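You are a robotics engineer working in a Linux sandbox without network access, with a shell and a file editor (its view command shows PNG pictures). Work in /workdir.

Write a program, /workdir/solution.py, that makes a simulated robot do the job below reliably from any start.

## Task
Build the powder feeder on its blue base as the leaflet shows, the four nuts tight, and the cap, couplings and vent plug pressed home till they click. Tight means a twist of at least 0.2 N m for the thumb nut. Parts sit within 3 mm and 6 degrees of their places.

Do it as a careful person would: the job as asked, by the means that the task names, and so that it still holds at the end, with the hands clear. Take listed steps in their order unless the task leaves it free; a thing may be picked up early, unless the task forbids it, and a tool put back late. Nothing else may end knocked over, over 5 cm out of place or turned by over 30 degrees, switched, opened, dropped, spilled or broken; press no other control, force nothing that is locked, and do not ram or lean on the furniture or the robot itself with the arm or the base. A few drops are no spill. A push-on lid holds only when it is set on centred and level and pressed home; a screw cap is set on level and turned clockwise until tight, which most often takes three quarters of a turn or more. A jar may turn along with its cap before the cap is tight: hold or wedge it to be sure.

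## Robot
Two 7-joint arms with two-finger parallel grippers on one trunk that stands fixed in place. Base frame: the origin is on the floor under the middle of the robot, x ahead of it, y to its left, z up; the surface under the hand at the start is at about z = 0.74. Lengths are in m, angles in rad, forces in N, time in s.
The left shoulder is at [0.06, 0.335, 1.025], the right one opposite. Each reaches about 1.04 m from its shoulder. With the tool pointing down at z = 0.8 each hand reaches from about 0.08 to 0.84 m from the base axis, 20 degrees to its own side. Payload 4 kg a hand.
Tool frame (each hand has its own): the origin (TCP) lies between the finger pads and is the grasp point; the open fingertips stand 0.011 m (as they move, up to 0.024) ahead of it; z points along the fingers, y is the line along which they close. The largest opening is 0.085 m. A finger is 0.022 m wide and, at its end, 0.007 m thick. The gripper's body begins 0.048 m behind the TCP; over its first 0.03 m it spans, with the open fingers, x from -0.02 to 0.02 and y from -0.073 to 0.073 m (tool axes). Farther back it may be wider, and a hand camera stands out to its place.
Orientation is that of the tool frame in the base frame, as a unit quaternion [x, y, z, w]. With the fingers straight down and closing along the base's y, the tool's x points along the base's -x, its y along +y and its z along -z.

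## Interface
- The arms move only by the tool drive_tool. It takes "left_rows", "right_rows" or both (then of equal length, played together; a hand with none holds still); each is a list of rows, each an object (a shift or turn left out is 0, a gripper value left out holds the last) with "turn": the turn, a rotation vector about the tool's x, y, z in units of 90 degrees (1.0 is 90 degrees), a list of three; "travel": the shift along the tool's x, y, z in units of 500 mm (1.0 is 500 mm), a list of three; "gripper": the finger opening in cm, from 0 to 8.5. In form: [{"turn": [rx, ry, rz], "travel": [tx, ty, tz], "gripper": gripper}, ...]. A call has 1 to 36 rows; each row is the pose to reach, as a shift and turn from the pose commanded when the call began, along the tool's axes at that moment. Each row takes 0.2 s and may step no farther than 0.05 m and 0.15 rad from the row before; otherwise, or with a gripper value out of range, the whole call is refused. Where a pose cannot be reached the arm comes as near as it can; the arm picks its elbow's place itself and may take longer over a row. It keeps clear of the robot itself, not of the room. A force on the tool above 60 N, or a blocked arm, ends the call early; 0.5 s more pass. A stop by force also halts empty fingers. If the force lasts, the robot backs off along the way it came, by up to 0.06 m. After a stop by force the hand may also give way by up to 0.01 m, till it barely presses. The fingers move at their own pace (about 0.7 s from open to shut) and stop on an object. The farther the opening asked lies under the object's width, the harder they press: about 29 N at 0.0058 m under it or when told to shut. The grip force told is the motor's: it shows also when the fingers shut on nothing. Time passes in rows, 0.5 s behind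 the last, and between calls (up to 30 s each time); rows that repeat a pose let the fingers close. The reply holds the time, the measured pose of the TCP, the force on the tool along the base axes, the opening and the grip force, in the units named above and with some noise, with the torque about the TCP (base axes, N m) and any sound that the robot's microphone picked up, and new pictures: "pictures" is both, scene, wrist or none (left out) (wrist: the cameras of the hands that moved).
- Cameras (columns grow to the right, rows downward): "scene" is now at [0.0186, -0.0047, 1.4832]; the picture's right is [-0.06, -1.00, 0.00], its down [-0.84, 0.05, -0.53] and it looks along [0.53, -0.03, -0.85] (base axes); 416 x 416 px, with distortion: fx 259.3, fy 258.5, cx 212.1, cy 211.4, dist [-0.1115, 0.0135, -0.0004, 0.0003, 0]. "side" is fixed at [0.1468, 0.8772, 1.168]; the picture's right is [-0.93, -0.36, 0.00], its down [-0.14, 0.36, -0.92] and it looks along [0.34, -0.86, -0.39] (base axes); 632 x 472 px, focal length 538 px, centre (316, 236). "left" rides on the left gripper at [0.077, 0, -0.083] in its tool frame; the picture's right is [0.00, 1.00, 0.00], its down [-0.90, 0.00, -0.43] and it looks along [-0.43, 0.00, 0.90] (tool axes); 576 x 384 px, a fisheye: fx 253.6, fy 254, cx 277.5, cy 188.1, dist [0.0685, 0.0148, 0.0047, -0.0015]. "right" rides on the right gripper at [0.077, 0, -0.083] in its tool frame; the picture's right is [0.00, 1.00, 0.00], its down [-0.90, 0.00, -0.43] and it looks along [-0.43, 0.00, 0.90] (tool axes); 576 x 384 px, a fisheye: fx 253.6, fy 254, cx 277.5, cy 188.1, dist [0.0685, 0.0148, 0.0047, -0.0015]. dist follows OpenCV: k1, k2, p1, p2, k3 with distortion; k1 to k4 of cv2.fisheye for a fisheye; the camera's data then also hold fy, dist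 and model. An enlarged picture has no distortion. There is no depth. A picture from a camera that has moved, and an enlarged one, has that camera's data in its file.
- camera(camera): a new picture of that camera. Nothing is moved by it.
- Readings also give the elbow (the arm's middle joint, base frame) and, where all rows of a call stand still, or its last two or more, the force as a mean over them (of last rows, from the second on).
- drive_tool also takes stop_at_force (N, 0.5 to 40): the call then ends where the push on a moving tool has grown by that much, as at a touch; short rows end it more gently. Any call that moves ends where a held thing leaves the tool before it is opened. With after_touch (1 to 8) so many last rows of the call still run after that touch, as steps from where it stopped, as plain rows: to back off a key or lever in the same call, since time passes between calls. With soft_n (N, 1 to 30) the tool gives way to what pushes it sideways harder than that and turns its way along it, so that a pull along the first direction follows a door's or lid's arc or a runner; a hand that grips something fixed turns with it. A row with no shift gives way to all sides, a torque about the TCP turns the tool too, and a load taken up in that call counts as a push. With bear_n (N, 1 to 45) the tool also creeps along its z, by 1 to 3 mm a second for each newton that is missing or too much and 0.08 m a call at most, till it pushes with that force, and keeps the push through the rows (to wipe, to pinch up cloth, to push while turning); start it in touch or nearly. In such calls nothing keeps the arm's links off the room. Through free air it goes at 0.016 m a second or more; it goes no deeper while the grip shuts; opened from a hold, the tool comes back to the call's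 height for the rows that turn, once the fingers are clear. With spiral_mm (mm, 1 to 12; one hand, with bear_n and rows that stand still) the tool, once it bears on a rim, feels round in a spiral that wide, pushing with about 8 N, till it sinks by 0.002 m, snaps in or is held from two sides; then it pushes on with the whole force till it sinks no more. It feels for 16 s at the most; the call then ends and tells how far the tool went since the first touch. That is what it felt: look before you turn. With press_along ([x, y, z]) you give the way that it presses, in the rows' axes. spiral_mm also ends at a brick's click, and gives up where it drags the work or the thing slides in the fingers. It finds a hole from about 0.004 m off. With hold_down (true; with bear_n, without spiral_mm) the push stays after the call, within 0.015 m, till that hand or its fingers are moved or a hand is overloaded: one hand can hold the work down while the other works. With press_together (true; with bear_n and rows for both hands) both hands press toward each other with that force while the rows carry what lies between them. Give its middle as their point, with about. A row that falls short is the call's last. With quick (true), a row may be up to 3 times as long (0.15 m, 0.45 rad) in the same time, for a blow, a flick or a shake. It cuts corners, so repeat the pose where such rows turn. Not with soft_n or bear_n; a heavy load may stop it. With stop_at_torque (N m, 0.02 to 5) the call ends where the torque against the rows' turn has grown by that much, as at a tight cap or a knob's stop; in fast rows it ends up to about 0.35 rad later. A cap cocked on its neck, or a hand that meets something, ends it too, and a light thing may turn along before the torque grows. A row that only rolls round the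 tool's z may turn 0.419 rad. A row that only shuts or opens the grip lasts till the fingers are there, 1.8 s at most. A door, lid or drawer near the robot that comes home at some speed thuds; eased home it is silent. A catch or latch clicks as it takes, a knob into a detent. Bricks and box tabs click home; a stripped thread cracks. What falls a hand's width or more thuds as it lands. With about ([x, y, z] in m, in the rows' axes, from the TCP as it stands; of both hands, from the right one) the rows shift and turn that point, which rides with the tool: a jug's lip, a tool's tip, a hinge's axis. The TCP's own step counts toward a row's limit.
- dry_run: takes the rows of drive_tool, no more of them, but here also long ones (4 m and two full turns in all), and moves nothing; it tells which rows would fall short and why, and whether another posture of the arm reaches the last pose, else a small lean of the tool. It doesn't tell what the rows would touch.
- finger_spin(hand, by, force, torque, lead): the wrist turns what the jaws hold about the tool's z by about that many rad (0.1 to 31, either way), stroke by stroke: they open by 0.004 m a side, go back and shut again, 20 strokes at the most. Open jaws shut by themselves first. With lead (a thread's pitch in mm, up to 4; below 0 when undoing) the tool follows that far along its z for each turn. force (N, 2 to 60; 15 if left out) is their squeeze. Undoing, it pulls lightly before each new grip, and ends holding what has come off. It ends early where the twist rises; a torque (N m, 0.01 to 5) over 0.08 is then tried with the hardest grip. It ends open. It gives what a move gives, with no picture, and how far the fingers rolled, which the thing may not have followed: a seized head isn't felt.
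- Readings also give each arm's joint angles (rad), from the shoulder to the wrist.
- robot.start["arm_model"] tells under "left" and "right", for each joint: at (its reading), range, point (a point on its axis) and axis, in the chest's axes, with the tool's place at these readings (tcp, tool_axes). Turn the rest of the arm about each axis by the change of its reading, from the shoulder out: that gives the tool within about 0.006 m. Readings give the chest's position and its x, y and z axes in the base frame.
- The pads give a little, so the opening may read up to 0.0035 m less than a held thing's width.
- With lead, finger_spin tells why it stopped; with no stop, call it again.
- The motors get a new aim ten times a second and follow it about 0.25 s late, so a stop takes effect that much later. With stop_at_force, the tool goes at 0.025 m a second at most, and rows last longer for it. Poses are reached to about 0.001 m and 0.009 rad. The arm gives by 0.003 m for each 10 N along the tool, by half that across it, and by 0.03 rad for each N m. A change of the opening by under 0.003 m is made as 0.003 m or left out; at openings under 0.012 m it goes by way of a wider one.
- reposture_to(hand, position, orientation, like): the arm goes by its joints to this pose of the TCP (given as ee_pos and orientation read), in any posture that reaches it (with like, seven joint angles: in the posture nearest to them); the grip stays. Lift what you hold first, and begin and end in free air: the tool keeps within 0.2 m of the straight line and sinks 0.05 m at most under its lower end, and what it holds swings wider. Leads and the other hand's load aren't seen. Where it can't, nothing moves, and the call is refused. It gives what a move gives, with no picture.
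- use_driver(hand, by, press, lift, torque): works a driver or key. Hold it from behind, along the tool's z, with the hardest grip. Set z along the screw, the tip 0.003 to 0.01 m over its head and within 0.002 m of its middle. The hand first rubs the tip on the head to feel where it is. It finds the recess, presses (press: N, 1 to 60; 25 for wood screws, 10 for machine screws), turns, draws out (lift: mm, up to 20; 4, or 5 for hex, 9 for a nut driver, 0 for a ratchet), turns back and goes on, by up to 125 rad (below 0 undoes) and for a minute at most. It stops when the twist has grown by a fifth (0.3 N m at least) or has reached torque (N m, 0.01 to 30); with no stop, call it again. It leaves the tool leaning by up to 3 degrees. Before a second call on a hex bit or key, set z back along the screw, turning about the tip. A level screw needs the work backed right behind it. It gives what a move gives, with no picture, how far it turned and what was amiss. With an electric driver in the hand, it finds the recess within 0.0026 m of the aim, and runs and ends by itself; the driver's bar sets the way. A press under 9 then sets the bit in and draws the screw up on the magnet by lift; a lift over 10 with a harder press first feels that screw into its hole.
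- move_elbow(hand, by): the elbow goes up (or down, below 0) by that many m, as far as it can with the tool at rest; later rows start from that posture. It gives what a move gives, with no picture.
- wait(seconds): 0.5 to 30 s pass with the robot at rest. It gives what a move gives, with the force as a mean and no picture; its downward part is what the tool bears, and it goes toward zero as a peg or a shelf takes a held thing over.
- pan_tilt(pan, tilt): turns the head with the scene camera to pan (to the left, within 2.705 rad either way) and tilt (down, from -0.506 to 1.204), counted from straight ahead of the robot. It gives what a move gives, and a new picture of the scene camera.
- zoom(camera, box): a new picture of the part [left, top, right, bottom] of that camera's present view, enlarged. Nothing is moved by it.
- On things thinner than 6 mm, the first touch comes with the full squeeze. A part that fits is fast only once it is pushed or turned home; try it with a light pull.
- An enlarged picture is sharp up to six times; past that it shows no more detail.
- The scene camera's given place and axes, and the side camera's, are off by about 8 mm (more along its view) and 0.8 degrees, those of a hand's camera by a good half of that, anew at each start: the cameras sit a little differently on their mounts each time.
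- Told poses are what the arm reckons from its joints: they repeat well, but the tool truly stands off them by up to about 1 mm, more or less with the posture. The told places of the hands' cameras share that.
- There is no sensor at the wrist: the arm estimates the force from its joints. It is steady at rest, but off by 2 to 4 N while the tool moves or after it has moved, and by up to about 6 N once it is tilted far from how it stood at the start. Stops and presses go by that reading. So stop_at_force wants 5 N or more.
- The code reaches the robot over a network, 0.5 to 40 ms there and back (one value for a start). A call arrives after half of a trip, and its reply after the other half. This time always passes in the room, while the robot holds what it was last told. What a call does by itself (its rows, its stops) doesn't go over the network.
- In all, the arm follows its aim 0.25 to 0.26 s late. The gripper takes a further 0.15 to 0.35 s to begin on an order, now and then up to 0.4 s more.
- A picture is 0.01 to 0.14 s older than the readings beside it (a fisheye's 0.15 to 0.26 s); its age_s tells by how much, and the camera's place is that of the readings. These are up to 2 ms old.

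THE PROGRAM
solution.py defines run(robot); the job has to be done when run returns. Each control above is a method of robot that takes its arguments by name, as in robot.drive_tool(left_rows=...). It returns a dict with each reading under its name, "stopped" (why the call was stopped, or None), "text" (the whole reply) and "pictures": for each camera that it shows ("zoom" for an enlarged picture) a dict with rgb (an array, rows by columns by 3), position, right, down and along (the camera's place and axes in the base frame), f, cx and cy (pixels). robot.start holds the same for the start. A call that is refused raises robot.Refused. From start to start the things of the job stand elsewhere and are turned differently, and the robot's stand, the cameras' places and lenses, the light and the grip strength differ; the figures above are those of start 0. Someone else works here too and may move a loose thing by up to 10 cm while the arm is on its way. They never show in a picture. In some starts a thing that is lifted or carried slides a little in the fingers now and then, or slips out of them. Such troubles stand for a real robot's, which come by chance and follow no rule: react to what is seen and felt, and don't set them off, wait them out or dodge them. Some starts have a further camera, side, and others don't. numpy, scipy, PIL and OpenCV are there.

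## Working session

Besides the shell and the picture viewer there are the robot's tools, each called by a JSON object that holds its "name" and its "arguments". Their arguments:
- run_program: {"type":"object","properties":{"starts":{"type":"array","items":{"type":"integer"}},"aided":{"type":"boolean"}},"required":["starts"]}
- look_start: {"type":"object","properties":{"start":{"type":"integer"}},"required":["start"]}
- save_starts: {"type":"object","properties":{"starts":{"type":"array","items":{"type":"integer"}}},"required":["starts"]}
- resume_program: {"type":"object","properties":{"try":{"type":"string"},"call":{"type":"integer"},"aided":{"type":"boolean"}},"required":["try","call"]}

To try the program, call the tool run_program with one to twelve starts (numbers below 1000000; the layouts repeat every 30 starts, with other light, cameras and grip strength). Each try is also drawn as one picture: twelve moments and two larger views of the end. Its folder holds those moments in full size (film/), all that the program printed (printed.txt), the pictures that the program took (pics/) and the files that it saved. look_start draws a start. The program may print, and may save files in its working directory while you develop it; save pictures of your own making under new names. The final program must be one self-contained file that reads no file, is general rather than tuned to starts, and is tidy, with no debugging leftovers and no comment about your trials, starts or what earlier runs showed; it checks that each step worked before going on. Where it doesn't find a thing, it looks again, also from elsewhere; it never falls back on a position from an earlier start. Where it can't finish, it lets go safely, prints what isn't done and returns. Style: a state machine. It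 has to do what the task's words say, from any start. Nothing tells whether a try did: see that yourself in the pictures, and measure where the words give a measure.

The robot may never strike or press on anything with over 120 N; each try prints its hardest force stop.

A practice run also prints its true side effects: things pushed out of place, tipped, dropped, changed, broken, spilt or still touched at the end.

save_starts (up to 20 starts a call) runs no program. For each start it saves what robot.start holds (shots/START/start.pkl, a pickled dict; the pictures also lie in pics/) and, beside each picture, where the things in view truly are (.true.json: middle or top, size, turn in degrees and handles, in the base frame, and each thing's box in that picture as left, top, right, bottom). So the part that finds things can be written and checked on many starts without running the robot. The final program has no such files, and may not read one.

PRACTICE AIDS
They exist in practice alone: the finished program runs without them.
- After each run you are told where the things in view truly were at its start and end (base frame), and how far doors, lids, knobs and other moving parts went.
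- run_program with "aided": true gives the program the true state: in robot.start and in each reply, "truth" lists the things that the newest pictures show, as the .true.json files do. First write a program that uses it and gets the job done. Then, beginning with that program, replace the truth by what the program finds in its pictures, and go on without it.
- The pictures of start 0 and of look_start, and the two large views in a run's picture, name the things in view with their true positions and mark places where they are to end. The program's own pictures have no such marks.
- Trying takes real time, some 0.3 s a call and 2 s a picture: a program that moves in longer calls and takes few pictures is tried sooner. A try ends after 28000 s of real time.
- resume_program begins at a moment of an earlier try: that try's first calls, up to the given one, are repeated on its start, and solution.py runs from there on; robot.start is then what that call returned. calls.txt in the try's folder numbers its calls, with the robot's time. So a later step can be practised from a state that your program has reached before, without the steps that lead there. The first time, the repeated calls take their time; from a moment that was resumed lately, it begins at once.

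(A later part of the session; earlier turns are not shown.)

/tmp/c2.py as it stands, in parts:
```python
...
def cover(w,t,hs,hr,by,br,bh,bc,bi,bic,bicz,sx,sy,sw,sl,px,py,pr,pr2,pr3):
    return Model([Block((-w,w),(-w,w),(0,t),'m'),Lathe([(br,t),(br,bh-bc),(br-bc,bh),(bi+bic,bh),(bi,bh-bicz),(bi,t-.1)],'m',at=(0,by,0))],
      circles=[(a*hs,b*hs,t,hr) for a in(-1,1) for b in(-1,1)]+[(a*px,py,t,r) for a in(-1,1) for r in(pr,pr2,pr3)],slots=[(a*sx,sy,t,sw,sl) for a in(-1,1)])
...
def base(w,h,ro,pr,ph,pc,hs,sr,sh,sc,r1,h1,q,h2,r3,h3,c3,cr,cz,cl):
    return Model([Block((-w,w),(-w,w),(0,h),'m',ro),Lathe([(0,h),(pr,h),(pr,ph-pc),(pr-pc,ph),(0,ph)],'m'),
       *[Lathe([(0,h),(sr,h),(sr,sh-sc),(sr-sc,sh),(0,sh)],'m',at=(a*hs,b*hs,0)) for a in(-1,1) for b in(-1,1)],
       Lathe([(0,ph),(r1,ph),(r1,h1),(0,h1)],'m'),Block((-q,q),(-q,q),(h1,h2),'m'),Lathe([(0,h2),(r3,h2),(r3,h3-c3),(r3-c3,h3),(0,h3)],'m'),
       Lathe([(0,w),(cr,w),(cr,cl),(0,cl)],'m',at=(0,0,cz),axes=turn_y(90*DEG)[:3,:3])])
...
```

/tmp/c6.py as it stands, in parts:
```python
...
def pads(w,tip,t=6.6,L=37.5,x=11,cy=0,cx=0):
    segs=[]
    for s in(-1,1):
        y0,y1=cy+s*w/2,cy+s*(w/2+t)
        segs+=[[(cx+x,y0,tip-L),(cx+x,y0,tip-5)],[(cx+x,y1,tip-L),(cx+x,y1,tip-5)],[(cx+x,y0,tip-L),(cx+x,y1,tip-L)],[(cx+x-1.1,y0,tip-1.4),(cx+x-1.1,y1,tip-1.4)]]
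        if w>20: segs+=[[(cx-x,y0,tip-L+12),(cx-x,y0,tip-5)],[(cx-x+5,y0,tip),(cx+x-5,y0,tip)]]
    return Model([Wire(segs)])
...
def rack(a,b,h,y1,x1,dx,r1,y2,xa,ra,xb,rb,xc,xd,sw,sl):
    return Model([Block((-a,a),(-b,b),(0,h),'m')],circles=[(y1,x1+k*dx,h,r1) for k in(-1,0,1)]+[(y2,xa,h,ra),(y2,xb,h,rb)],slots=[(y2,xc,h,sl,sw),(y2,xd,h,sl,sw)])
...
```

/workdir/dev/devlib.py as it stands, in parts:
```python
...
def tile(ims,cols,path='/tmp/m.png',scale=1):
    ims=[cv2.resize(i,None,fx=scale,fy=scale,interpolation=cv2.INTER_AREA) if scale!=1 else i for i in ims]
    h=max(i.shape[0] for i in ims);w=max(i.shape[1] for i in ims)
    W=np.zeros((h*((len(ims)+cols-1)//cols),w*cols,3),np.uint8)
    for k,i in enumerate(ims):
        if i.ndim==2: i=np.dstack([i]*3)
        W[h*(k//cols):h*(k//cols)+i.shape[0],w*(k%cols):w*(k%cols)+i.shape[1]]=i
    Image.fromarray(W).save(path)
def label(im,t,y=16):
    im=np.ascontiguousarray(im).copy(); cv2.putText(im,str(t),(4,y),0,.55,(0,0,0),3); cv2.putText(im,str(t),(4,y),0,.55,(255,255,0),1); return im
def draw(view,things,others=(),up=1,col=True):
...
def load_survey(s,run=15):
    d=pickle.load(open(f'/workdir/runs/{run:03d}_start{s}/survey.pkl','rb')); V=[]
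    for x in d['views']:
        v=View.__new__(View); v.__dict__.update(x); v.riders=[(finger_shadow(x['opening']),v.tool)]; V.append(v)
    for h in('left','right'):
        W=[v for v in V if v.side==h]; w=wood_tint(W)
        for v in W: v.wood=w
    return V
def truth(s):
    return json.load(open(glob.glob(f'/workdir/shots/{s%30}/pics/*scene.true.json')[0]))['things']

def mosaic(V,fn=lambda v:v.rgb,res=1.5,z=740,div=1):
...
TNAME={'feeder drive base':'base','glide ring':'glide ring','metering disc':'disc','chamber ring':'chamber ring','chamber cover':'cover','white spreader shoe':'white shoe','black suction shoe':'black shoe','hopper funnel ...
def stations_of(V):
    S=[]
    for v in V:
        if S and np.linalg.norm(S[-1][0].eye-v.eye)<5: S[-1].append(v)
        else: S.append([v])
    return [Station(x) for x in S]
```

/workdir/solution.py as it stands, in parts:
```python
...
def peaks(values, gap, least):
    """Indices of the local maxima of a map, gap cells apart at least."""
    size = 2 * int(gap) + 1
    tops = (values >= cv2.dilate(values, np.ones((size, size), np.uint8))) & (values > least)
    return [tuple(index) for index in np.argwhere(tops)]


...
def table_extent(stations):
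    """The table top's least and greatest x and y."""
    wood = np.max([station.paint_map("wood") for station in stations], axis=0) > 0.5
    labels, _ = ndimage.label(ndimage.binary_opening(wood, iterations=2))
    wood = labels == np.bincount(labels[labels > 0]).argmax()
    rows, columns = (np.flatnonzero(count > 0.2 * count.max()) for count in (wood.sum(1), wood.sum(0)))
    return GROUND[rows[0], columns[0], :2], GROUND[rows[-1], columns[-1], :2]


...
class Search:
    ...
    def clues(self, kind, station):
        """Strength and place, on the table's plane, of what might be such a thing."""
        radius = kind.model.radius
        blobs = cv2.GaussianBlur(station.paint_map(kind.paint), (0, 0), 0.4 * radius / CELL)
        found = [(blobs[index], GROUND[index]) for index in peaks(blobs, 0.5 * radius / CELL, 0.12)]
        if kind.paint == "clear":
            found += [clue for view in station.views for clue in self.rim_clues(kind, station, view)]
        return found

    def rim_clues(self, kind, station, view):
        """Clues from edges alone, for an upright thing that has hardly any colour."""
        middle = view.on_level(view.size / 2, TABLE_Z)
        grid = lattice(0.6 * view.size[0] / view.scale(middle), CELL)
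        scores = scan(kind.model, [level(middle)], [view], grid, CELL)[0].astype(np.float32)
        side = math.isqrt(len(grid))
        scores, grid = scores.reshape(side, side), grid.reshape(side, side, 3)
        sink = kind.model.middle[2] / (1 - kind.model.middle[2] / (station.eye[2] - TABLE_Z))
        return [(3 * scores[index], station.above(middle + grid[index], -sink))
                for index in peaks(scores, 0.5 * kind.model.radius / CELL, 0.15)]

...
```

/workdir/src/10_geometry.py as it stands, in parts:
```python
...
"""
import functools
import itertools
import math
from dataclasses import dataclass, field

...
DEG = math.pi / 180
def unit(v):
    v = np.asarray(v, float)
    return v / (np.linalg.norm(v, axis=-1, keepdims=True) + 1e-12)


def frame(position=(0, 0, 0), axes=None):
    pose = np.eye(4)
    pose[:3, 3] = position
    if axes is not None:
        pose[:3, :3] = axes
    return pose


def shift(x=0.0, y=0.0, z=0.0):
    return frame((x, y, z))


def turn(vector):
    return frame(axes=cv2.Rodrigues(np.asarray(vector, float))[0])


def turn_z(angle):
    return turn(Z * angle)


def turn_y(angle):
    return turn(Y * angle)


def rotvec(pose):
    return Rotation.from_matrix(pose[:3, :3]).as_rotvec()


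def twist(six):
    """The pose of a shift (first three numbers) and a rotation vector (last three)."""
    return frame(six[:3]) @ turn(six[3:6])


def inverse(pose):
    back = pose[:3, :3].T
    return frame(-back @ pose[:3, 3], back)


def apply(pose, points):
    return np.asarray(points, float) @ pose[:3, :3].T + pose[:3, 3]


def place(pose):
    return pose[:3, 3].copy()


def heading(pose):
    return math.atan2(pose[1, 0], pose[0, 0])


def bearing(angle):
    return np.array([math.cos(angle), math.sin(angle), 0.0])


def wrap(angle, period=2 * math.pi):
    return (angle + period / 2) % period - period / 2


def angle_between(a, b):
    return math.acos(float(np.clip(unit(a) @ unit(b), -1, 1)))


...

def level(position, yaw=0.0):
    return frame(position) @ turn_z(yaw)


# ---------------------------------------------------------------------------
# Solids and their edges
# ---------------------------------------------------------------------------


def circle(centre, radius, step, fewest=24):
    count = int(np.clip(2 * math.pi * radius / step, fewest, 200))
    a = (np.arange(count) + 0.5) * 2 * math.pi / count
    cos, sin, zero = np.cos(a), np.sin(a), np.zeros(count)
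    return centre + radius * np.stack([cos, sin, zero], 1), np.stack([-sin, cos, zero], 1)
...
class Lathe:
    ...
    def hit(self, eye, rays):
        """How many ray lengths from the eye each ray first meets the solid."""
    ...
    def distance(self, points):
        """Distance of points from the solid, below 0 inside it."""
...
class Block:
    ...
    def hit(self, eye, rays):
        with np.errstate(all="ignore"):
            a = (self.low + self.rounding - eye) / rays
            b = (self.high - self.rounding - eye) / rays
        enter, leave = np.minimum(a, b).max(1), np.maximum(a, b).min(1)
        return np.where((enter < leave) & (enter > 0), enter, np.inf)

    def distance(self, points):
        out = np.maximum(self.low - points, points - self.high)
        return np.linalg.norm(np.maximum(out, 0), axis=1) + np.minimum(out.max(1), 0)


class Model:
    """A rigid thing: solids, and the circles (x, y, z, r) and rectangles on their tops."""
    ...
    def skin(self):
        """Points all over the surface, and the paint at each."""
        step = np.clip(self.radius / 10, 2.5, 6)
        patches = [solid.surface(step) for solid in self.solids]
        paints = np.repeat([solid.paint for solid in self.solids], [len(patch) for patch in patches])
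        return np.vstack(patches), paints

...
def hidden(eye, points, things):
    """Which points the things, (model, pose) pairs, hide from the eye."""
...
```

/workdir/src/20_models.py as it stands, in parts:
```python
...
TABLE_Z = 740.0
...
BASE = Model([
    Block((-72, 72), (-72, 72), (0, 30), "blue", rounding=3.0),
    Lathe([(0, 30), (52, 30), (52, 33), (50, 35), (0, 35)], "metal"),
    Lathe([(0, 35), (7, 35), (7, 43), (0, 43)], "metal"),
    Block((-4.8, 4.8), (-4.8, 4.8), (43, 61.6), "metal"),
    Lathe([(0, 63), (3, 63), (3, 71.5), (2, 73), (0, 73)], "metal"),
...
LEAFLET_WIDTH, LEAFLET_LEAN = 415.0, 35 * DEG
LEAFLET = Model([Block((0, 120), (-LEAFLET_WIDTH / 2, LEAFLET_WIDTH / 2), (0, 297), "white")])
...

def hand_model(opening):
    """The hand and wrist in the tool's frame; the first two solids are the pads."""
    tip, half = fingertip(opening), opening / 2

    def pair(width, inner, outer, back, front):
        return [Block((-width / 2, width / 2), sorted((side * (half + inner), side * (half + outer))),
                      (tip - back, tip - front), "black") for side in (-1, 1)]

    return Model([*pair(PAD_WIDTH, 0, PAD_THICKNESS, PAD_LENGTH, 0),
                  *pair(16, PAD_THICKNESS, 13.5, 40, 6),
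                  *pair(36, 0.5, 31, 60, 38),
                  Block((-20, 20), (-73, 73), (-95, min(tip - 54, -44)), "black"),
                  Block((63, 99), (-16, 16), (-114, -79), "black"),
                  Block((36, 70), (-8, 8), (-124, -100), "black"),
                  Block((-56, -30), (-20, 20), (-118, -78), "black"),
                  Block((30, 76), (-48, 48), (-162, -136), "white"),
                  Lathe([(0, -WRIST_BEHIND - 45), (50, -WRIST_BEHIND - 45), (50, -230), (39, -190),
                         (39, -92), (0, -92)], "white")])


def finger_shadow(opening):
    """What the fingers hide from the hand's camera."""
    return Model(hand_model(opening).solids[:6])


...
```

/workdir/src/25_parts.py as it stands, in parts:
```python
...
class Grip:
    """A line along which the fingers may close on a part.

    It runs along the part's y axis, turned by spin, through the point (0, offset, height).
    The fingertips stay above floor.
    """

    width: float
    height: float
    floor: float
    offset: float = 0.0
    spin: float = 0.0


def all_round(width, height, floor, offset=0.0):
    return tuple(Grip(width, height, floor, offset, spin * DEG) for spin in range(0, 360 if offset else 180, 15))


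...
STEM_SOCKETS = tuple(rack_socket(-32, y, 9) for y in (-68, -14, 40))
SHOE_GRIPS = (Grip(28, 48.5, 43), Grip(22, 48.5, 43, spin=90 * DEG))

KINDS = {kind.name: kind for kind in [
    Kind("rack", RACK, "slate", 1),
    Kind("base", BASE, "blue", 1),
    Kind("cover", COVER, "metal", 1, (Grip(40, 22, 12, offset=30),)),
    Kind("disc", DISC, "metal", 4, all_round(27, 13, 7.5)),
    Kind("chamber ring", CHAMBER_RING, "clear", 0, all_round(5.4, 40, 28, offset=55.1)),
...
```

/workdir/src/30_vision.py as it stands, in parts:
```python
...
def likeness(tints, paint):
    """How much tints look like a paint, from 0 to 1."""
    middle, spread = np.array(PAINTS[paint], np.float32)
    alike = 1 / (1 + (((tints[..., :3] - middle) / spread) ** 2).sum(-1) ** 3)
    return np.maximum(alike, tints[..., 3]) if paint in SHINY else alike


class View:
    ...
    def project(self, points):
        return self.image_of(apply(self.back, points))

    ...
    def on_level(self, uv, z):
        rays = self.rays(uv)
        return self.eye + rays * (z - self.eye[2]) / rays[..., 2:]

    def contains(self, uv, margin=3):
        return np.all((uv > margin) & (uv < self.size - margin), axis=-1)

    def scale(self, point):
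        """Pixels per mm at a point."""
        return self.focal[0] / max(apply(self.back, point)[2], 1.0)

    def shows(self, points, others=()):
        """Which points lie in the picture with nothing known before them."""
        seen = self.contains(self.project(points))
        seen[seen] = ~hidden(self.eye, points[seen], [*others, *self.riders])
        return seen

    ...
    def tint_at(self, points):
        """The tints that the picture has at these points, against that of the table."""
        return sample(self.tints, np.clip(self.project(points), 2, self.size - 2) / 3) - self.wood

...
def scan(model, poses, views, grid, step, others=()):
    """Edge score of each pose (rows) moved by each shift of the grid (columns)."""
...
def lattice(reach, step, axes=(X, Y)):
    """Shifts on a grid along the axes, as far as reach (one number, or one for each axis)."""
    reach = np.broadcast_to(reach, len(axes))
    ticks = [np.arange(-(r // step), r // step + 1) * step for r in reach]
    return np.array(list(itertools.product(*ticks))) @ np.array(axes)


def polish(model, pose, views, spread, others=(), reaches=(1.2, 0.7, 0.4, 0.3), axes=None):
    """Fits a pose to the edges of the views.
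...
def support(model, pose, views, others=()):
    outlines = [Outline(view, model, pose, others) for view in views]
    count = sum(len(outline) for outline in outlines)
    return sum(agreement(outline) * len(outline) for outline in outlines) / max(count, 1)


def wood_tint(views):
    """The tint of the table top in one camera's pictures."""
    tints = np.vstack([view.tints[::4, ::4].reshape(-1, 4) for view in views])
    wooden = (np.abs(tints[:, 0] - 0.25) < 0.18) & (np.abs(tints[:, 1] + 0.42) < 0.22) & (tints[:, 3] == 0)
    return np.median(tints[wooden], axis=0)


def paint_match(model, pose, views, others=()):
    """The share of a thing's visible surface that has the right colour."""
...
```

```bash
cd /workdir; python - <<'EOF'
import re
def sub(path, old, new, count=1):
    t=open(path).read()
    assert old in t, (path, old)
    open(path,'w').write(t.replace(old,new,count))

sub('src/10_geometry.py','import functools\n','import enum\nimport functools\n')
sub('src/10_geometry.py','from dataclasses import dataclass, field','from dataclasses import dataclass, field, replace')
sub('src/10_geometry.py','''def twist(six):
    """The pose of a shift (first three numbers) and a rotation vector (last three)."""
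    return frame(six[:3]) @ turn(six[3:6])


''','')
sub('src/10_geometry.py','''def frame(position''','''def dot(a, b):
    return np.sum(a * b, axis=-1)


def frame(position''')
sub('src/10_geometry.py','''def level(position, yaw=0.0):
    return frame(position) @ turn_z(yaw)
''','''def level(position, yaw=0.0):
    return frame(position) @ turn_z(yaw)


def raised(pose, height):
    return shift(z=height) @ pose


def apart(a, b):
    """How far two poses differ; a turn counts as 100 mm to the radian."""
    change = inverse(a) @ b
    return np.linalg.norm(place(change)) + 100 * np.linalg.norm(rotvec(change))
''')
sub('src/20_models.py','def hand_model(opening):\n    """The hand and wrist in the tool\'s frame; the first two solids are the pads."""','@functools.lru_cache(maxsize=64)\ndef hand_model(opening):\n    """The hand and wrist in the tool\'s frame; the first six solids are the fingers."""')
sub('src/20_models.py','return Model(hand_model(opening).solids[:6])','return Model(hand_model(round(opening, 1)).solids[:6])')

sub('src/25_parts.py','''    The fingertips stay above floor.
''','''    The fingertips stay above floor. A rough grip is only good for shifting the part on the table.
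''')
sub('src/25_parts.py','''    spin: float = 0.0

''','''    spin: float = 0.0
    rough: bool = False

''')
sub('src/25_parts.py','for spin in range(0, 360 if offset else 180, 15))','for spin in range(0, 360, 15))')
sub('src/25_parts.py','''SHOE_GRIPS =''','''COVER_GRIPS = tuple(Grip(40, 22, 12, 30, spin * DEG, rough=spin != 0) for spin in range(-45, 46, 15))
SHOE_GRIPS =''')
sub('src/25_parts.py','(Grip(40, 22, 12, offset=30),)','COVER_GRIPS')
sub('src/25_parts.py','''    It runs along the part's y axis, turned by spin, through the point (0, offset, height).''','''    It runs through the point (0, offset, height) along the part's y axis, turned by spin.''')

sub('src/30_vision.py','''def wood_tint(views):''','''def refit(model, pose, views, grid, spread, others=(), turns=((0, 0, 0),), axes=None):
    """Tries the shifts of a grid and the turns on a pose, and polishes the best outcome."""
    middle = frame(apply(pose, model.middle))
    poses = [middle @ turn(vector) @ inverse(middle) @ pose for vector in turns]
    scores = scan(model, poses, views, grid, 0.7, others) - 0.002 * np.linalg.norm(grid, axis=1)
    best, nudge = np.unravel_index(scores.argmax(), scores.shape)
    return polish(model, frame(grid[nudge]) @ poses[best], views, spread, others, axes=axes)


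def wood_tint(views):''')
EOF
cat > src/35_search.py <<'EOF'


# ---------------------------------------------------------------------------
# Finding things on the table
# ---------------------------------------------------------------------------

CELL = 3.0
GROUND = np.stack(np.meshgrid(np.arange(90, 1200, CELL), np.arange(-870, 960, CELL), TABLE_Z,
                              indexing="ij"), -1)[:, :, 0].astype(np.float32)
PLAUSIBLE, CERTAIN = 0.38, 0.7


def peaks(values, gap, least):
    """Indices of the local maxima of a map, gap cells apart at least."""
    size = 2 * int(gap) + 1
    tops = (values >= cv2.dilate(values, np.ones((size, size), np.uint8))) & (values > least)
    return [tuple(index) for index in np.argwhere(tops)]


def overlap(a, b):
    """Whether two shapes, (model, pose) pairs, would lie well inside each other."""
    (small, small_pose), (large, large_pose) = sorted((a, b), key=lambda shape: shape[0].radius)
    relative = inverse(large_pose) @ small_pose
    if np.linalg.norm(apply(relative, small.middle) - large.middle) > small.radius + large.radius:
        return False
    return np.mean(large.distance(apply(relative, small.skin[0])) < -2.5) > 0.3


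@dataclass(eq=False)
class Find:
    """A pose at which a station seems to show a thing, and how well, from 0 to 1."""

    kind: Kind
    pose: np.ndarray
    station: "Station"
    score: float

    @property
    def middle(self):
        return apply(self.pose, self.kind.model.middle)

    def claims(self, other):
        """Whether this find takes up the pixels that the other one rests on."""
        behind = other.station.along_sight(apply(other.pose, other.kind.model.skin[0]), 0.0)
        covered = hidden(other.station.eye, behind, [(self.kind.model, self.pose)])
        gap = np.linalg.norm(self.middle - other.middle)
        return covered.mean() > 0.4 or gap < 0.6 * min(self.kind.model.radius, other.kind.model.radius)


def best_find(finds):
    return max(finds, key=lambda find: find.score)


class Station:
    """The views from one place."""

    def __init__(self, views):
        self.views, self.eye = views, views[0].eye

    @functools.cached_property
    def ground(self):
        """Which cells of the table's plane the views show, and their tints."""
        seen, tints = np.zeros(GROUND.shape[:2], bool), np.zeros((*GROUND.shape[:2], 4), np.float32)
        for view in self.views:
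            shown = view.shows(GROUND.reshape(-1, 3)).reshape(seen.shape)
            tints[shown] = view.tint_at(GROUND[shown])
            seen |= shown
        return seen, tints

    def paint_map(self, paint, area=True):
        seen, tints = self.ground
        found = np.zeros(seen.shape, np.float32)
        found[seen & area] = likeness(tints[seen & area], paint)
        return found

    def along_sight(self, points, z):
        """Where the sight lines through the points are at the height z."""
        return self.eye + (points - self.eye) * (z - self.eye[2]) / (points[..., 2:] - self.eye[2])

    def floor_behind(self, point, known):
        """The height at which the sight line to a point of the table first meets something."""
        ray = point - self.eye
        hits = [model.hit(apply(inverse(pose), self.eye), ray[None] @ pose[:3, :3])[0] for model, pose in known]
        return self.eye[2] + min([1.0, *hits]) * ray[2]

    def views_of(self, point, radius=0.0):
        return [view for view in self.views if view.contains(view.project(point), -radius * view.scale(point))]

    def share_shown(self, model, pose, known):
        points = apply(pose, model.skin[0][::3])
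        return float(np.any([view.shows(points, known) for view in self.views], axis=0).mean())

    def judge(self, kind, pose, known):
        model = kind.model
        shown = self.share_shown(model, pose, known)
        if shown < 0.3 or any(overlap((model, pose), shape) for shape in known):
            return Find(kind, pose, self, 0.0)
        views = self.views_of(apply(pose, model.middle), model.radius)
        colour = min(1, 0.2 + 1.3 * paint_match(model, pose, views, known))
        usual = 1.0 if pose[2, 2] > -0.9 else 0.9
        return Find(kind, pose, self, support(model, pose, views, known) * colour * min(1, 0.4 + shown) * usual)

    def best_of(self, kind, poses, known, reach, keep=1):
        """Shifts and fits the poses, and gives the likeliest one."""
        model = kind.model
        views = self.views_of(apply(poses[0], model.middle), 0.7 * model.radius)
        step = np.clip(model.radius / 14, 1.2, 6)
        grid = lattice(reach, step)
        scores = scan(model, poses, views, grid, step, known)
        fitted = [polish(model, frame(grid[scores[k].argmax()]) @ poses[k], views, (step, step, 0, 0, 0, 0.1),
                         known, reaches=(1.5 * step, 0.8 * step, 1.0, 0.5))
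                  for k in np.argsort(-scores.max(1))[:keep]]
        return best_find([self.judge(kind, pose, known) for pose in fitted])

    def follow(self, kind, point, floor, known):
        """The best of the ways in which a thing may rest on the sight line through a point."""
        finds = []
        for rest in kind.rests:
            spot = self.along_sight(point, floor + apply(rest, kind.model.middle)[2]) * [1, 1, 0] + floor * Z
            span = 360 if abs(rest[2, 2]) < 0.99 else 360 // kind.turns if kind.turns else 1
            yaws = np.arange(0, span, 6 if kind.model.radius > 80 else 12) * DEG
            finds.append(self.best_of(kind, [level(spot, yaw) @ rest for yaw in yaws], known,
                                      0.45 * kind.model.radius + 3, keep=2))
            if finds[-1].score > CERTAIN:
                break
        return best_find(finds)


def table_extent(stations):
    """The table top's least and greatest x and y."""
    wood = np.max([station.paint_map("wood") for station in stations], axis=0) > 0.5
    labels, _ = ndimage.label(ndimage.binary_opening(wood, iterations=2))
    wood = labels == np.bincount(labels[labels > 0]).argmax()
    rows, columns = (np.flatnonzero(count > 0.2 * count.max()) for count in (wood.sum(1), wood.sum(0)))
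    return GROUND[rows[0], columns[0], :2], GROUND[rows[-1], columns[-1], :2]


def find_leaflet(stations):
    """The leaflet's pose, from the straight line on which its paper meets the table."""
    count = np.maximum(np.sum([station.ground[0] for station in stations], axis=0), 1).astype(np.float32)
    wood, white, grey = (sum(station.paint_map(paint) for station in stations) / count
                         for paint in ("wood", "white", "metal"))
    offsets = np.stack(np.meshgrid(*[np.arange(-255, 256, CELL)] * 2, 0, indexing="ij"), -1)[:, :, 0]

    def mean(values, area):
        return cv2.filter2D(values, -1, area / area.sum(), borderType=cv2.BORDER_CONSTANT)

    best, found = 0.3, None
    for yaw in np.arange(-21, 21.1, 1.5) * DEG:
        behind, aside = offsets @ bearing(yaw), np.abs(offsets @ bearing(yaw + 90 * DEG)) - LEAFLET_WIDTH / 2
        score = (mean(np.maximum(white, grey), (aside < 0) & (np.abs(behind - 8) < 8))
                 * mean(wood, (aside < 0) & (np.abs(behind + 8) < 8))
                 * (0.2 + mean(wood, (np.abs(aside - 20) < 15) & (np.abs(behind - 8) < 8))))
        if score.max() > best:
            best, spot = score.max(), GROUND[np.unravel_index(score.argmax(), score.shape)]
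            found = level(spot, yaw) @ turn_y(LEAFLET_LEAN)
    return found


class Search:
    """Finds things in the views of some stations, beside or on top of the shapes that are known."""

    def __init__(self, stations, known, table):
        self.stations, self.known, self.table = stations, [], table
        self.bare = {station: station.ground[0] & table for station in stations}
        for shape in known:
            self.explain(shape)

    def explain(self, shape):
        self.known.append(shape)
        for station, bare in self.bare.items():
            bare[bare] = ~hidden(station.eye, GROUND[bare], [shape])

    def clues(self, kind, station, on_top):
        """Strength and place, on the table's plane, of what might be such a thing."""
        radius = kind.model.radius
        area = self.table & ~self.bare[station] if on_top else self.bare[station]
        blobs = cv2.GaussianBlur(station.paint_map(kind.paint, area), (0, 0), 0.4 * radius / CELL)
        found = [(blobs[index], GROUND[index]) for index in peaks(blobs, 0.5 * radius / CELL, 0.1)]
        if kind.paint == "clear":
            found += [clue for view in station.views for clue in self.rim_clues(kind, station, view)]
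        return found

    @staticmethod
    def rim_clues(kind, station, view):
        """Clues from edges alone, for an upright thing that has hardly any colour."""
        middle = view.on_level(view.size / 2, TABLE_Z)
        grid = lattice(0.55 * view.size[0] / view.scale(middle), CELL)
        side = math.isqrt(len(grid))
        scores = scan(kind.model, [level(middle)], [view], grid, CELL).astype(np.float32).reshape(side, side)
        middles = (middle + kind.model.middle + grid).reshape(side, side, 3)
        return [(3 * scores[index], station.along_sight(middles[index], TABLE_Z))
                for index in peaks(scores, 0.7 * kind.model.radius / CELL, 0.15)]

    def second_opinion(self, find):
        """The find with its score averaged over all the stations that show its place."""
        scores, weights = [], []
        for station in self.stations:
            shown = station.share_shown(find.kind.model, find.pose, self.known)
            if station is find.station or shown > 0.6:
                seen = find if station is find.station else station.best_of(find.kind, [find.pose], self.known, 5)
                scores.append(seen.score)
                weights.append(shown ** 2 + 0.01)
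        return replace(find, score=float(np.average(scores, weights=weights)))

    def candidates(self, kind, places=(), wanted=1, floor=TABLE_Z):
        """Finds of one kind, at the given places and at the clues; with no floor, on top of other things."""
        finds = [station.best_of(kind, [pose], self.known, 3)
                 for pose in places for station in self.stations if station.views_of(place(pose))]
        clues = [(strength * unit(station.eye - point)[2], station, point)
                 for station in self.stations for strength, point in self.clues(kind, station, floor is None)]
        tries = 0
        for _, station, point in sorted(clues, key=lambda clue: -clue[0]):
            good = [find.middle for find in finds if find.score > CERTAIN]
            if len(good) >= wanted or tries >= 12 + 2 * wanted:
                break
            if all(np.linalg.norm(station.along_sight(point, middle[2]) - middle) > kind.model.radius
                   for middle in good):
                finds.append(station.follow(kind, point, floor or station.floor_behind(point, self.known),
                                            self.known))
                tries += 1
        if finds and kind.turns == 1:
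            best = best_find(finds)
            finds = [best.station.judge(kind, best.pose @ turn_z(k * 90 * DEG), self.known) for k in range(4)]
        return [self.second_opinion(find) for find in finds if find.score > PLAUSIBLE]


# ---------------------------------------------------------------------------
# What is known of the table
# ---------------------------------------------------------------------------


@dataclass(eq=False)
class Thing:
    """A thing and where it was last seen. The fitted ones are built on the base."""

    kind: Kind
    pose: np.ndarray = None
    lost: bool = True
    held: bool = False
    fitted: bool = False

    @property
    def shape(self):
        return self.kind.model, self.pose

    @property
    def middle(self):
        return apply(self.pose, self.kind.model.middle)

    @property
    def heights(self):
        """Its lowest and its highest z."""
        z = apply(self.pose, self.kind.model.corners)[:, 2]
        return z.min(), z.max()

    @property
    def loose(self):
        return bool(self.kind.grips) and not (self.lost or self.held or self.fitted)


class World:
    def __init__(self):
        self.things = [Thing(kind) for kind in KINDS.values() for _ in range(4 if kind.name == "nut" else 1)]
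        self.rack, self.base, self.cover = self.named("rack"), self.named("base"), self.named("cover")
        self.base.fitted = True
        self.leaflet = None
        self.extent = GROUND[0, 0, :2], GROUND[-1, -1, :2]

    def named(self, name):
        return next(thing for thing in self.things if thing.kind.name == name)

    @property
    def table(self):
        """The cells of the table's plane that the table takes up."""
        return np.all((GROUND[..., :2] > self.extent[0]) & (GROUND[..., :2] < self.extent[1]), axis=2)

    def tokens(self):
        """The things that can be told by their looks: of the feeder, only its widest part."""
        token = self.cover if self.cover.fitted else self.base
        return [thing for thing in self.things if not thing.held and (thing is token or not thing.fitted)]

    def missing(self):
        return [thing for thing in self.tokens() if thing.lost]

    def shapes(self, *but):
        found = [thing.shape for thing in self.things if not (thing.lost or thing.held or thing in but)]
        return found if self.leaflet is None else [*found, (LEAFLET, self.leaflet)]

    def cloud(self, *but):
        """Points on the surfaces of everything on the table."""
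        return np.vstack([np.zeros((0, 3)), *(apply(pose, points) for model, pose in self.shapes(*but)
                                              for points in (model.skin[0], model.corners))])

    def joined(self, thing):
        return [other for other in self.things if other is thing or other.fitted and thing.fitted]

    def found(self, thing, pose):
        """Takes a new pose of a thing; what is built on the base moves as one."""
        change = np.eye(4) if thing.pose is None else pose @ inverse(thing.pose)
        for other in self.joined(thing):
            other.pose, other.lost = pose if other is thing else change @ other.pose, False

    def lose(self, thing):
        for other in self.joined(thing):
            other.lost = True

    def burden(self, thing):
        """A loose thing that lies on top of this one, or None."""
        return next((other for other in self.things if other.loose and other is not thing
                     and other.heights[0] > thing.middle[2]
                     and np.linalg.norm((other.middle - thing.middle)[:2]) < thing.kind.model.radius), None)

    def sockets(self, kind):
        return [] if self.rack.lost else [self.rack.pose @ socket for socket in kind.sockets]

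    def review(self, station):
        """Takes those things for lost that a station should show well and does not."""
        for thing in self.tokens():
            if not thing.lost and station.share_shown(*thing.shape, self.shapes(*self.joined(thing))) > 0.9:
                if station.best_of(thing.kind, [thing.pose], self.shapes(thing), 5).score < 0.6 * PLAUSIBLE:
                    self.lose(thing)

    def find_missing(self, stations):
        """Looks for the large things in turn, then for the small ones together."""
        search = Search(stations, self.shapes(), self.table)
        for thing in self.missing():
            if thing.kind.model.radius > 45:
                floor = thing.pose[2, 3] if thing is self.cover and thing.fitted else TABLE_Z
                self.assign(search, search.candidates(thing.kind, floor=floor))
        kinds = [thing.kind for thing in self.missing() if thing.kind.model.radius <= 45]
        self.assign(search, [find for kind in dict.fromkeys(kinds)
                             for find in search.candidates(kind, self.sockets(kind), kinds.count(kind))])

    def find_on_top(self, stations):
        """Looks for the missing parts on top of the other things."""
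        search = Search(stations, self.shapes(), self.table)
        kinds = dict.fromkeys(thing.kind for thing in self.missing() if thing.kind.grips and not thing.fitted)
        self.assign(search, [find for kind in kinds for find in search.candidates(kind, floor=None)])

    def assign(self, search, finds):
        taken = []
        for find in sorted(finds, key=lambda find: -find.score):
            thing = next((thing for thing in self.missing() if thing.kind is find.kind), None)
            if thing and find.score > PLAUSIBLE and not any(other.claims(find) for other in taken):
                self.found(thing, find.pose)
                taken.append(find)
                search.explain(thing.shape)
EOF
cat > /tmp/t9.py <<'EOF'
exec(open('/workdir/dev/devlib.py').read())
cv2.setNumThreads(1)
_as=World.assign
def assign(self,search,finds):
    _as(self,search,finds)
    for t in self.things:
        for f in finds:
            if f.pose is t.pose: t.score=f.score
World.assign=assign
for s in map(int,sys.argv[2:]):
    V=load_survey(s,int(sys.argv[1])); t0=time.time(); S=stations_of(V); W=World(); W.extent=table_extent(S); W.leaflet=find_leaflet(S); lf=W.leaflet
    W.find_missing(S); T=truth(s)
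    if W.missing(): print('missing',[t.kind.name for t in W.missing()]); W.find_on_top(S)
    print('==',s,*W.extent,None if lf is None else (place(lf)[:2],round(heading(lf)/DEG,1)),'%.1fs'%(time.time()-t0),' '.join('%.0f'%(100*t.score) for t in W.things if t.pose is not None))
    nn=0
    for th in W.things:
        k=th.kind
        if th.pose is None: print('   ',k.name,'NONE'); continue
        c=th.middle; tt=[t for t in T if TNAME[t['name']]==k.name]; lean=angle_between(th.pose[:3,2],Z)/DEG
        e=min([(np.linalg.norm(1000*np.array(t['centre'][:2])-c[:2]),wrap(heading(th.pose)-t['yaw']*DEG,2*math.pi/max(k.turns,1))/DEG if k.turns else 0) for t in tt],default=(0,0))
        bad=e[0]>4 or abs(e[1])>10
        if k.name=='nut' and bad: nn+=1; bad=nn>1
        if bad or th.score<.55 or (lean>1)!=(k.name.split()[-1] in('coupling','plug')) or th.heights[0]>745: print(f'    {k.name:16s} {th.score:.2f} {c} lean {lean:.0f} yaw {heading(th.pose)/DEG:.0f} err {e[0]:.1f} {e[1]:.0f}')
    pickle.dump(({i:t.pose for i,t in enumerate(W.things)},W.extent,W.leaflet),open(f'/workdir/dev/worlds/{s}.pkl','wb'))
    im=mosaic(V).astype(np.uint8).copy(); Image.fromarray(im).save(f'/workdir/dev/worlds/{s}.jpg')
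EOF
cp /tmp/t9.py dev/t_detect.py
(OMP_NUM_THREADS=1 python dev/t_detect.py 16 11 10 > /tmp/a.txt 2>&1 &
OMP_NUM_THREADS=1 python dev/t_detect.py 15 1 2 3 4 5 6 > /tmp/b.txt 2>&1; wait); cat /tmp/a.txt /tmp/b.txt
```

```text
missing ['yellow coupling']
== 11 [ 204. -696.] [897. 597.] (array([663., 219.]), -6.0) 33.0s 92 77 75 83 80 66 68 73 67 64 83 91 78 69 67 83 79 77 55 75 66
    yellow coupling  0.67 [ 378.92 -340.91  762.97] lean 90 yaw 108 err 0.0 0
== 10 [ 351. -597.] [1047.  699.] (array([828., 228.]), 0.0) 26.1s 93 68 86 93 85 68 68 69 72 83 94 83 78 77 66 83 82 76 69 83 75
    disc             0.93 [458.65 413.94 749.5 ] lean 0 yaw 60 err 1.0 -11
== 1 [ 351. -648.] [1002.  648.] (array([804., 333.]), -7.5) 25.8s 87 70 88 87 78 65 74 71 74 74 74 78 74 64 79 81 73 72 70 65 66
== 2 [ 303. -549.] [999. 741.] (array([744., 399.]), 6.0) 21.6s 86 83 83 94 80 69 69 70 69 82 82 75 84 68 75 87 84 80 78 74 77
    base             0.83 [517.82  99.82 793.06] lean 0 yaw -180 err 24.8 -90
missing ['vent plug']
== 3 [ 351. -696.] [999. 597.] (array([780., 240.]), -1.5) 37.2s 93 69 87 88 74 77 68 73 70 83 93 69 82 69 66 82 80 80 47 62 68
    base             0.69 [558.85 -52.51 793.06] lean 0 yaw 179 err 25.3 -91
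    nut              0.47 [ 395.23 -277.52  747.5 ] lean 0 yaw 0 err 142.4 0
    vent plug        0.68 [ 395.09 -280.55  758.87] lean 90 yaw 160 err 0.0 0
== 4 [ 351. -495.] [1002.  744.] (array([801., 357.]), 0.0) 30.3s 91 76 75 86 73 55 73 72 71 83 53 70 79 82 71 81 81 80 77 76 71
    base             0.76 [545.99 106.24 793.06] lean 0 yaw -169 err 26.2 90
    white shoe       0.53 [537.19 -78.57 767.21] lean 0 yaw 109 err 2.6 -0
    black shoe       0.70 [577.66 -44.58 752.6 ] lean 85 yaw 9 err 1.5 -1
missing ['nut', 'nut']
== 5 [ 402. -498.] [1002.  738.] (array([816., 438.]), 6.0) 26.6s 92 84 72 90 82 61 76 76 74 84 80 79 84 70 76 80 80 72 75 72
    nut NONE
missing ['sight tube']
== 6 [ 351. -696.] [1002.  600.] (array([804., 240.]), 9.0) 32.8s 91 66 90 90 80 59 68 75 74 77 76 82 78 70 84 83 83 81 85 79
    sight tube NONE
```

```bash
cd /workdir; cat > /tmp/t10.py <<'EOF'
exec(open('/workdir/dev/devlib.py').read())
cv2.setNumThreads(1)
CONN=Model([BASE.solids[5]])
ims=[]
for run,s in ((15,2),(15,3),(15,4),(16,10),(16,11),(16,13)):
    V=load_survey(s,run); S=stations_of(V); P=pickle.load(open(f'dev/worlds/{s}.pkl','rb'))[0]; p=P[1]
    for st in S:
        if st.share_shown(BASE,p,[])>.5:
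            vs=st.views_of(place(p),120)
            print(s,'%.2f'%st.share_shown(BASE,p,[]),[('%.2f'%st.judge(KINDS['base'],q,[]).score,'%.2f'%paint_match(CONN,q,vs,[(BASE,q)]),'%.2f'%support(CONN,q,vs,[(BASE,q)])) for q in [p@turn_z(k*90*DEG) for k in range(4)]])
    if run==15:
        v=max(V,key=lambda v:v.shows(apply(p,BASE.skin[0])).mean()); ims.append(draw(v,[(BASE,p)]))
tile(ims,3,scale=.8)
EOF
python /tmp/t10.py
```

```text
2 0.64 [('0.83', '0.00', '0.00'), ('0.83', '0.76', '0.79'), ('0.75', '0.12', '0.06'), ('0.73', '0.12', '0.49')]
3 0.78 [('0.69', '0.00', '0.00'), ('0.69', '0.78', '0.63'), ('0.62', '0.09', '0.07'), ('0.69', '0.00', '0.00')]
4 0.80 [('0.76', '0.00', '0.00'), ('0.74', '0.05', '0.22'), ('0.70', '0.17', '0.05'), ('0.76', '0.58', '0.74')]
10 0.53 [('0.50', '0.79', '0.39'), ('0.46', '0.00', '0.00'), ('0.46', '0.00', '0.00'), ('0.41', '0.03', '0.04')]
10 0.65 [('0.74', '0.80', '0.60'), ('0.67', '0.07', '0.01'), ('0.74', '0.00', '0.00'), ('0.74', '0.00', '0.00')]
10 0.69 [('0.40', '0.66', '0.33'), ('0.41', '0.00', '0.00'), ('0.34', '0.04', '0.01'), ('0.37', '0.03', '0.11')]
10 0.83 [('0.58', '0.68', '0.65'), ('0.53', '0.06', '0.10'), ('0.52', '0.07', '0.06'), ('0.58', '0.00', '0.00')]
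11 1.00 [('0.79', '0.65', '0.53'), ('0.72', '0.03', '0.26'), ('0.71', '0.08', '0.03'), ('0.77', '0.02', '0.00')]
11 0.71 [('0.70', '0.83', '0.60'), ('0.63', '0.02', '0.02'), ('0.70', '0.00', '0.00'), ('0.65', '0.03', '0.03')]
13 0.99 [('0.68', '0.84', '0.38'), ('0.67', '0.20', '0.14'), ('0.67', '0.02', '0.00'), ('0.68', '0.04', '0.09')]
13 0.99 [('0.79', '0.62', '0.67'), ('0.78', '0.40', '0.09'), ('0.77', '0.02', '0.00'), ('0.76', '0.07', '0.12')]
```

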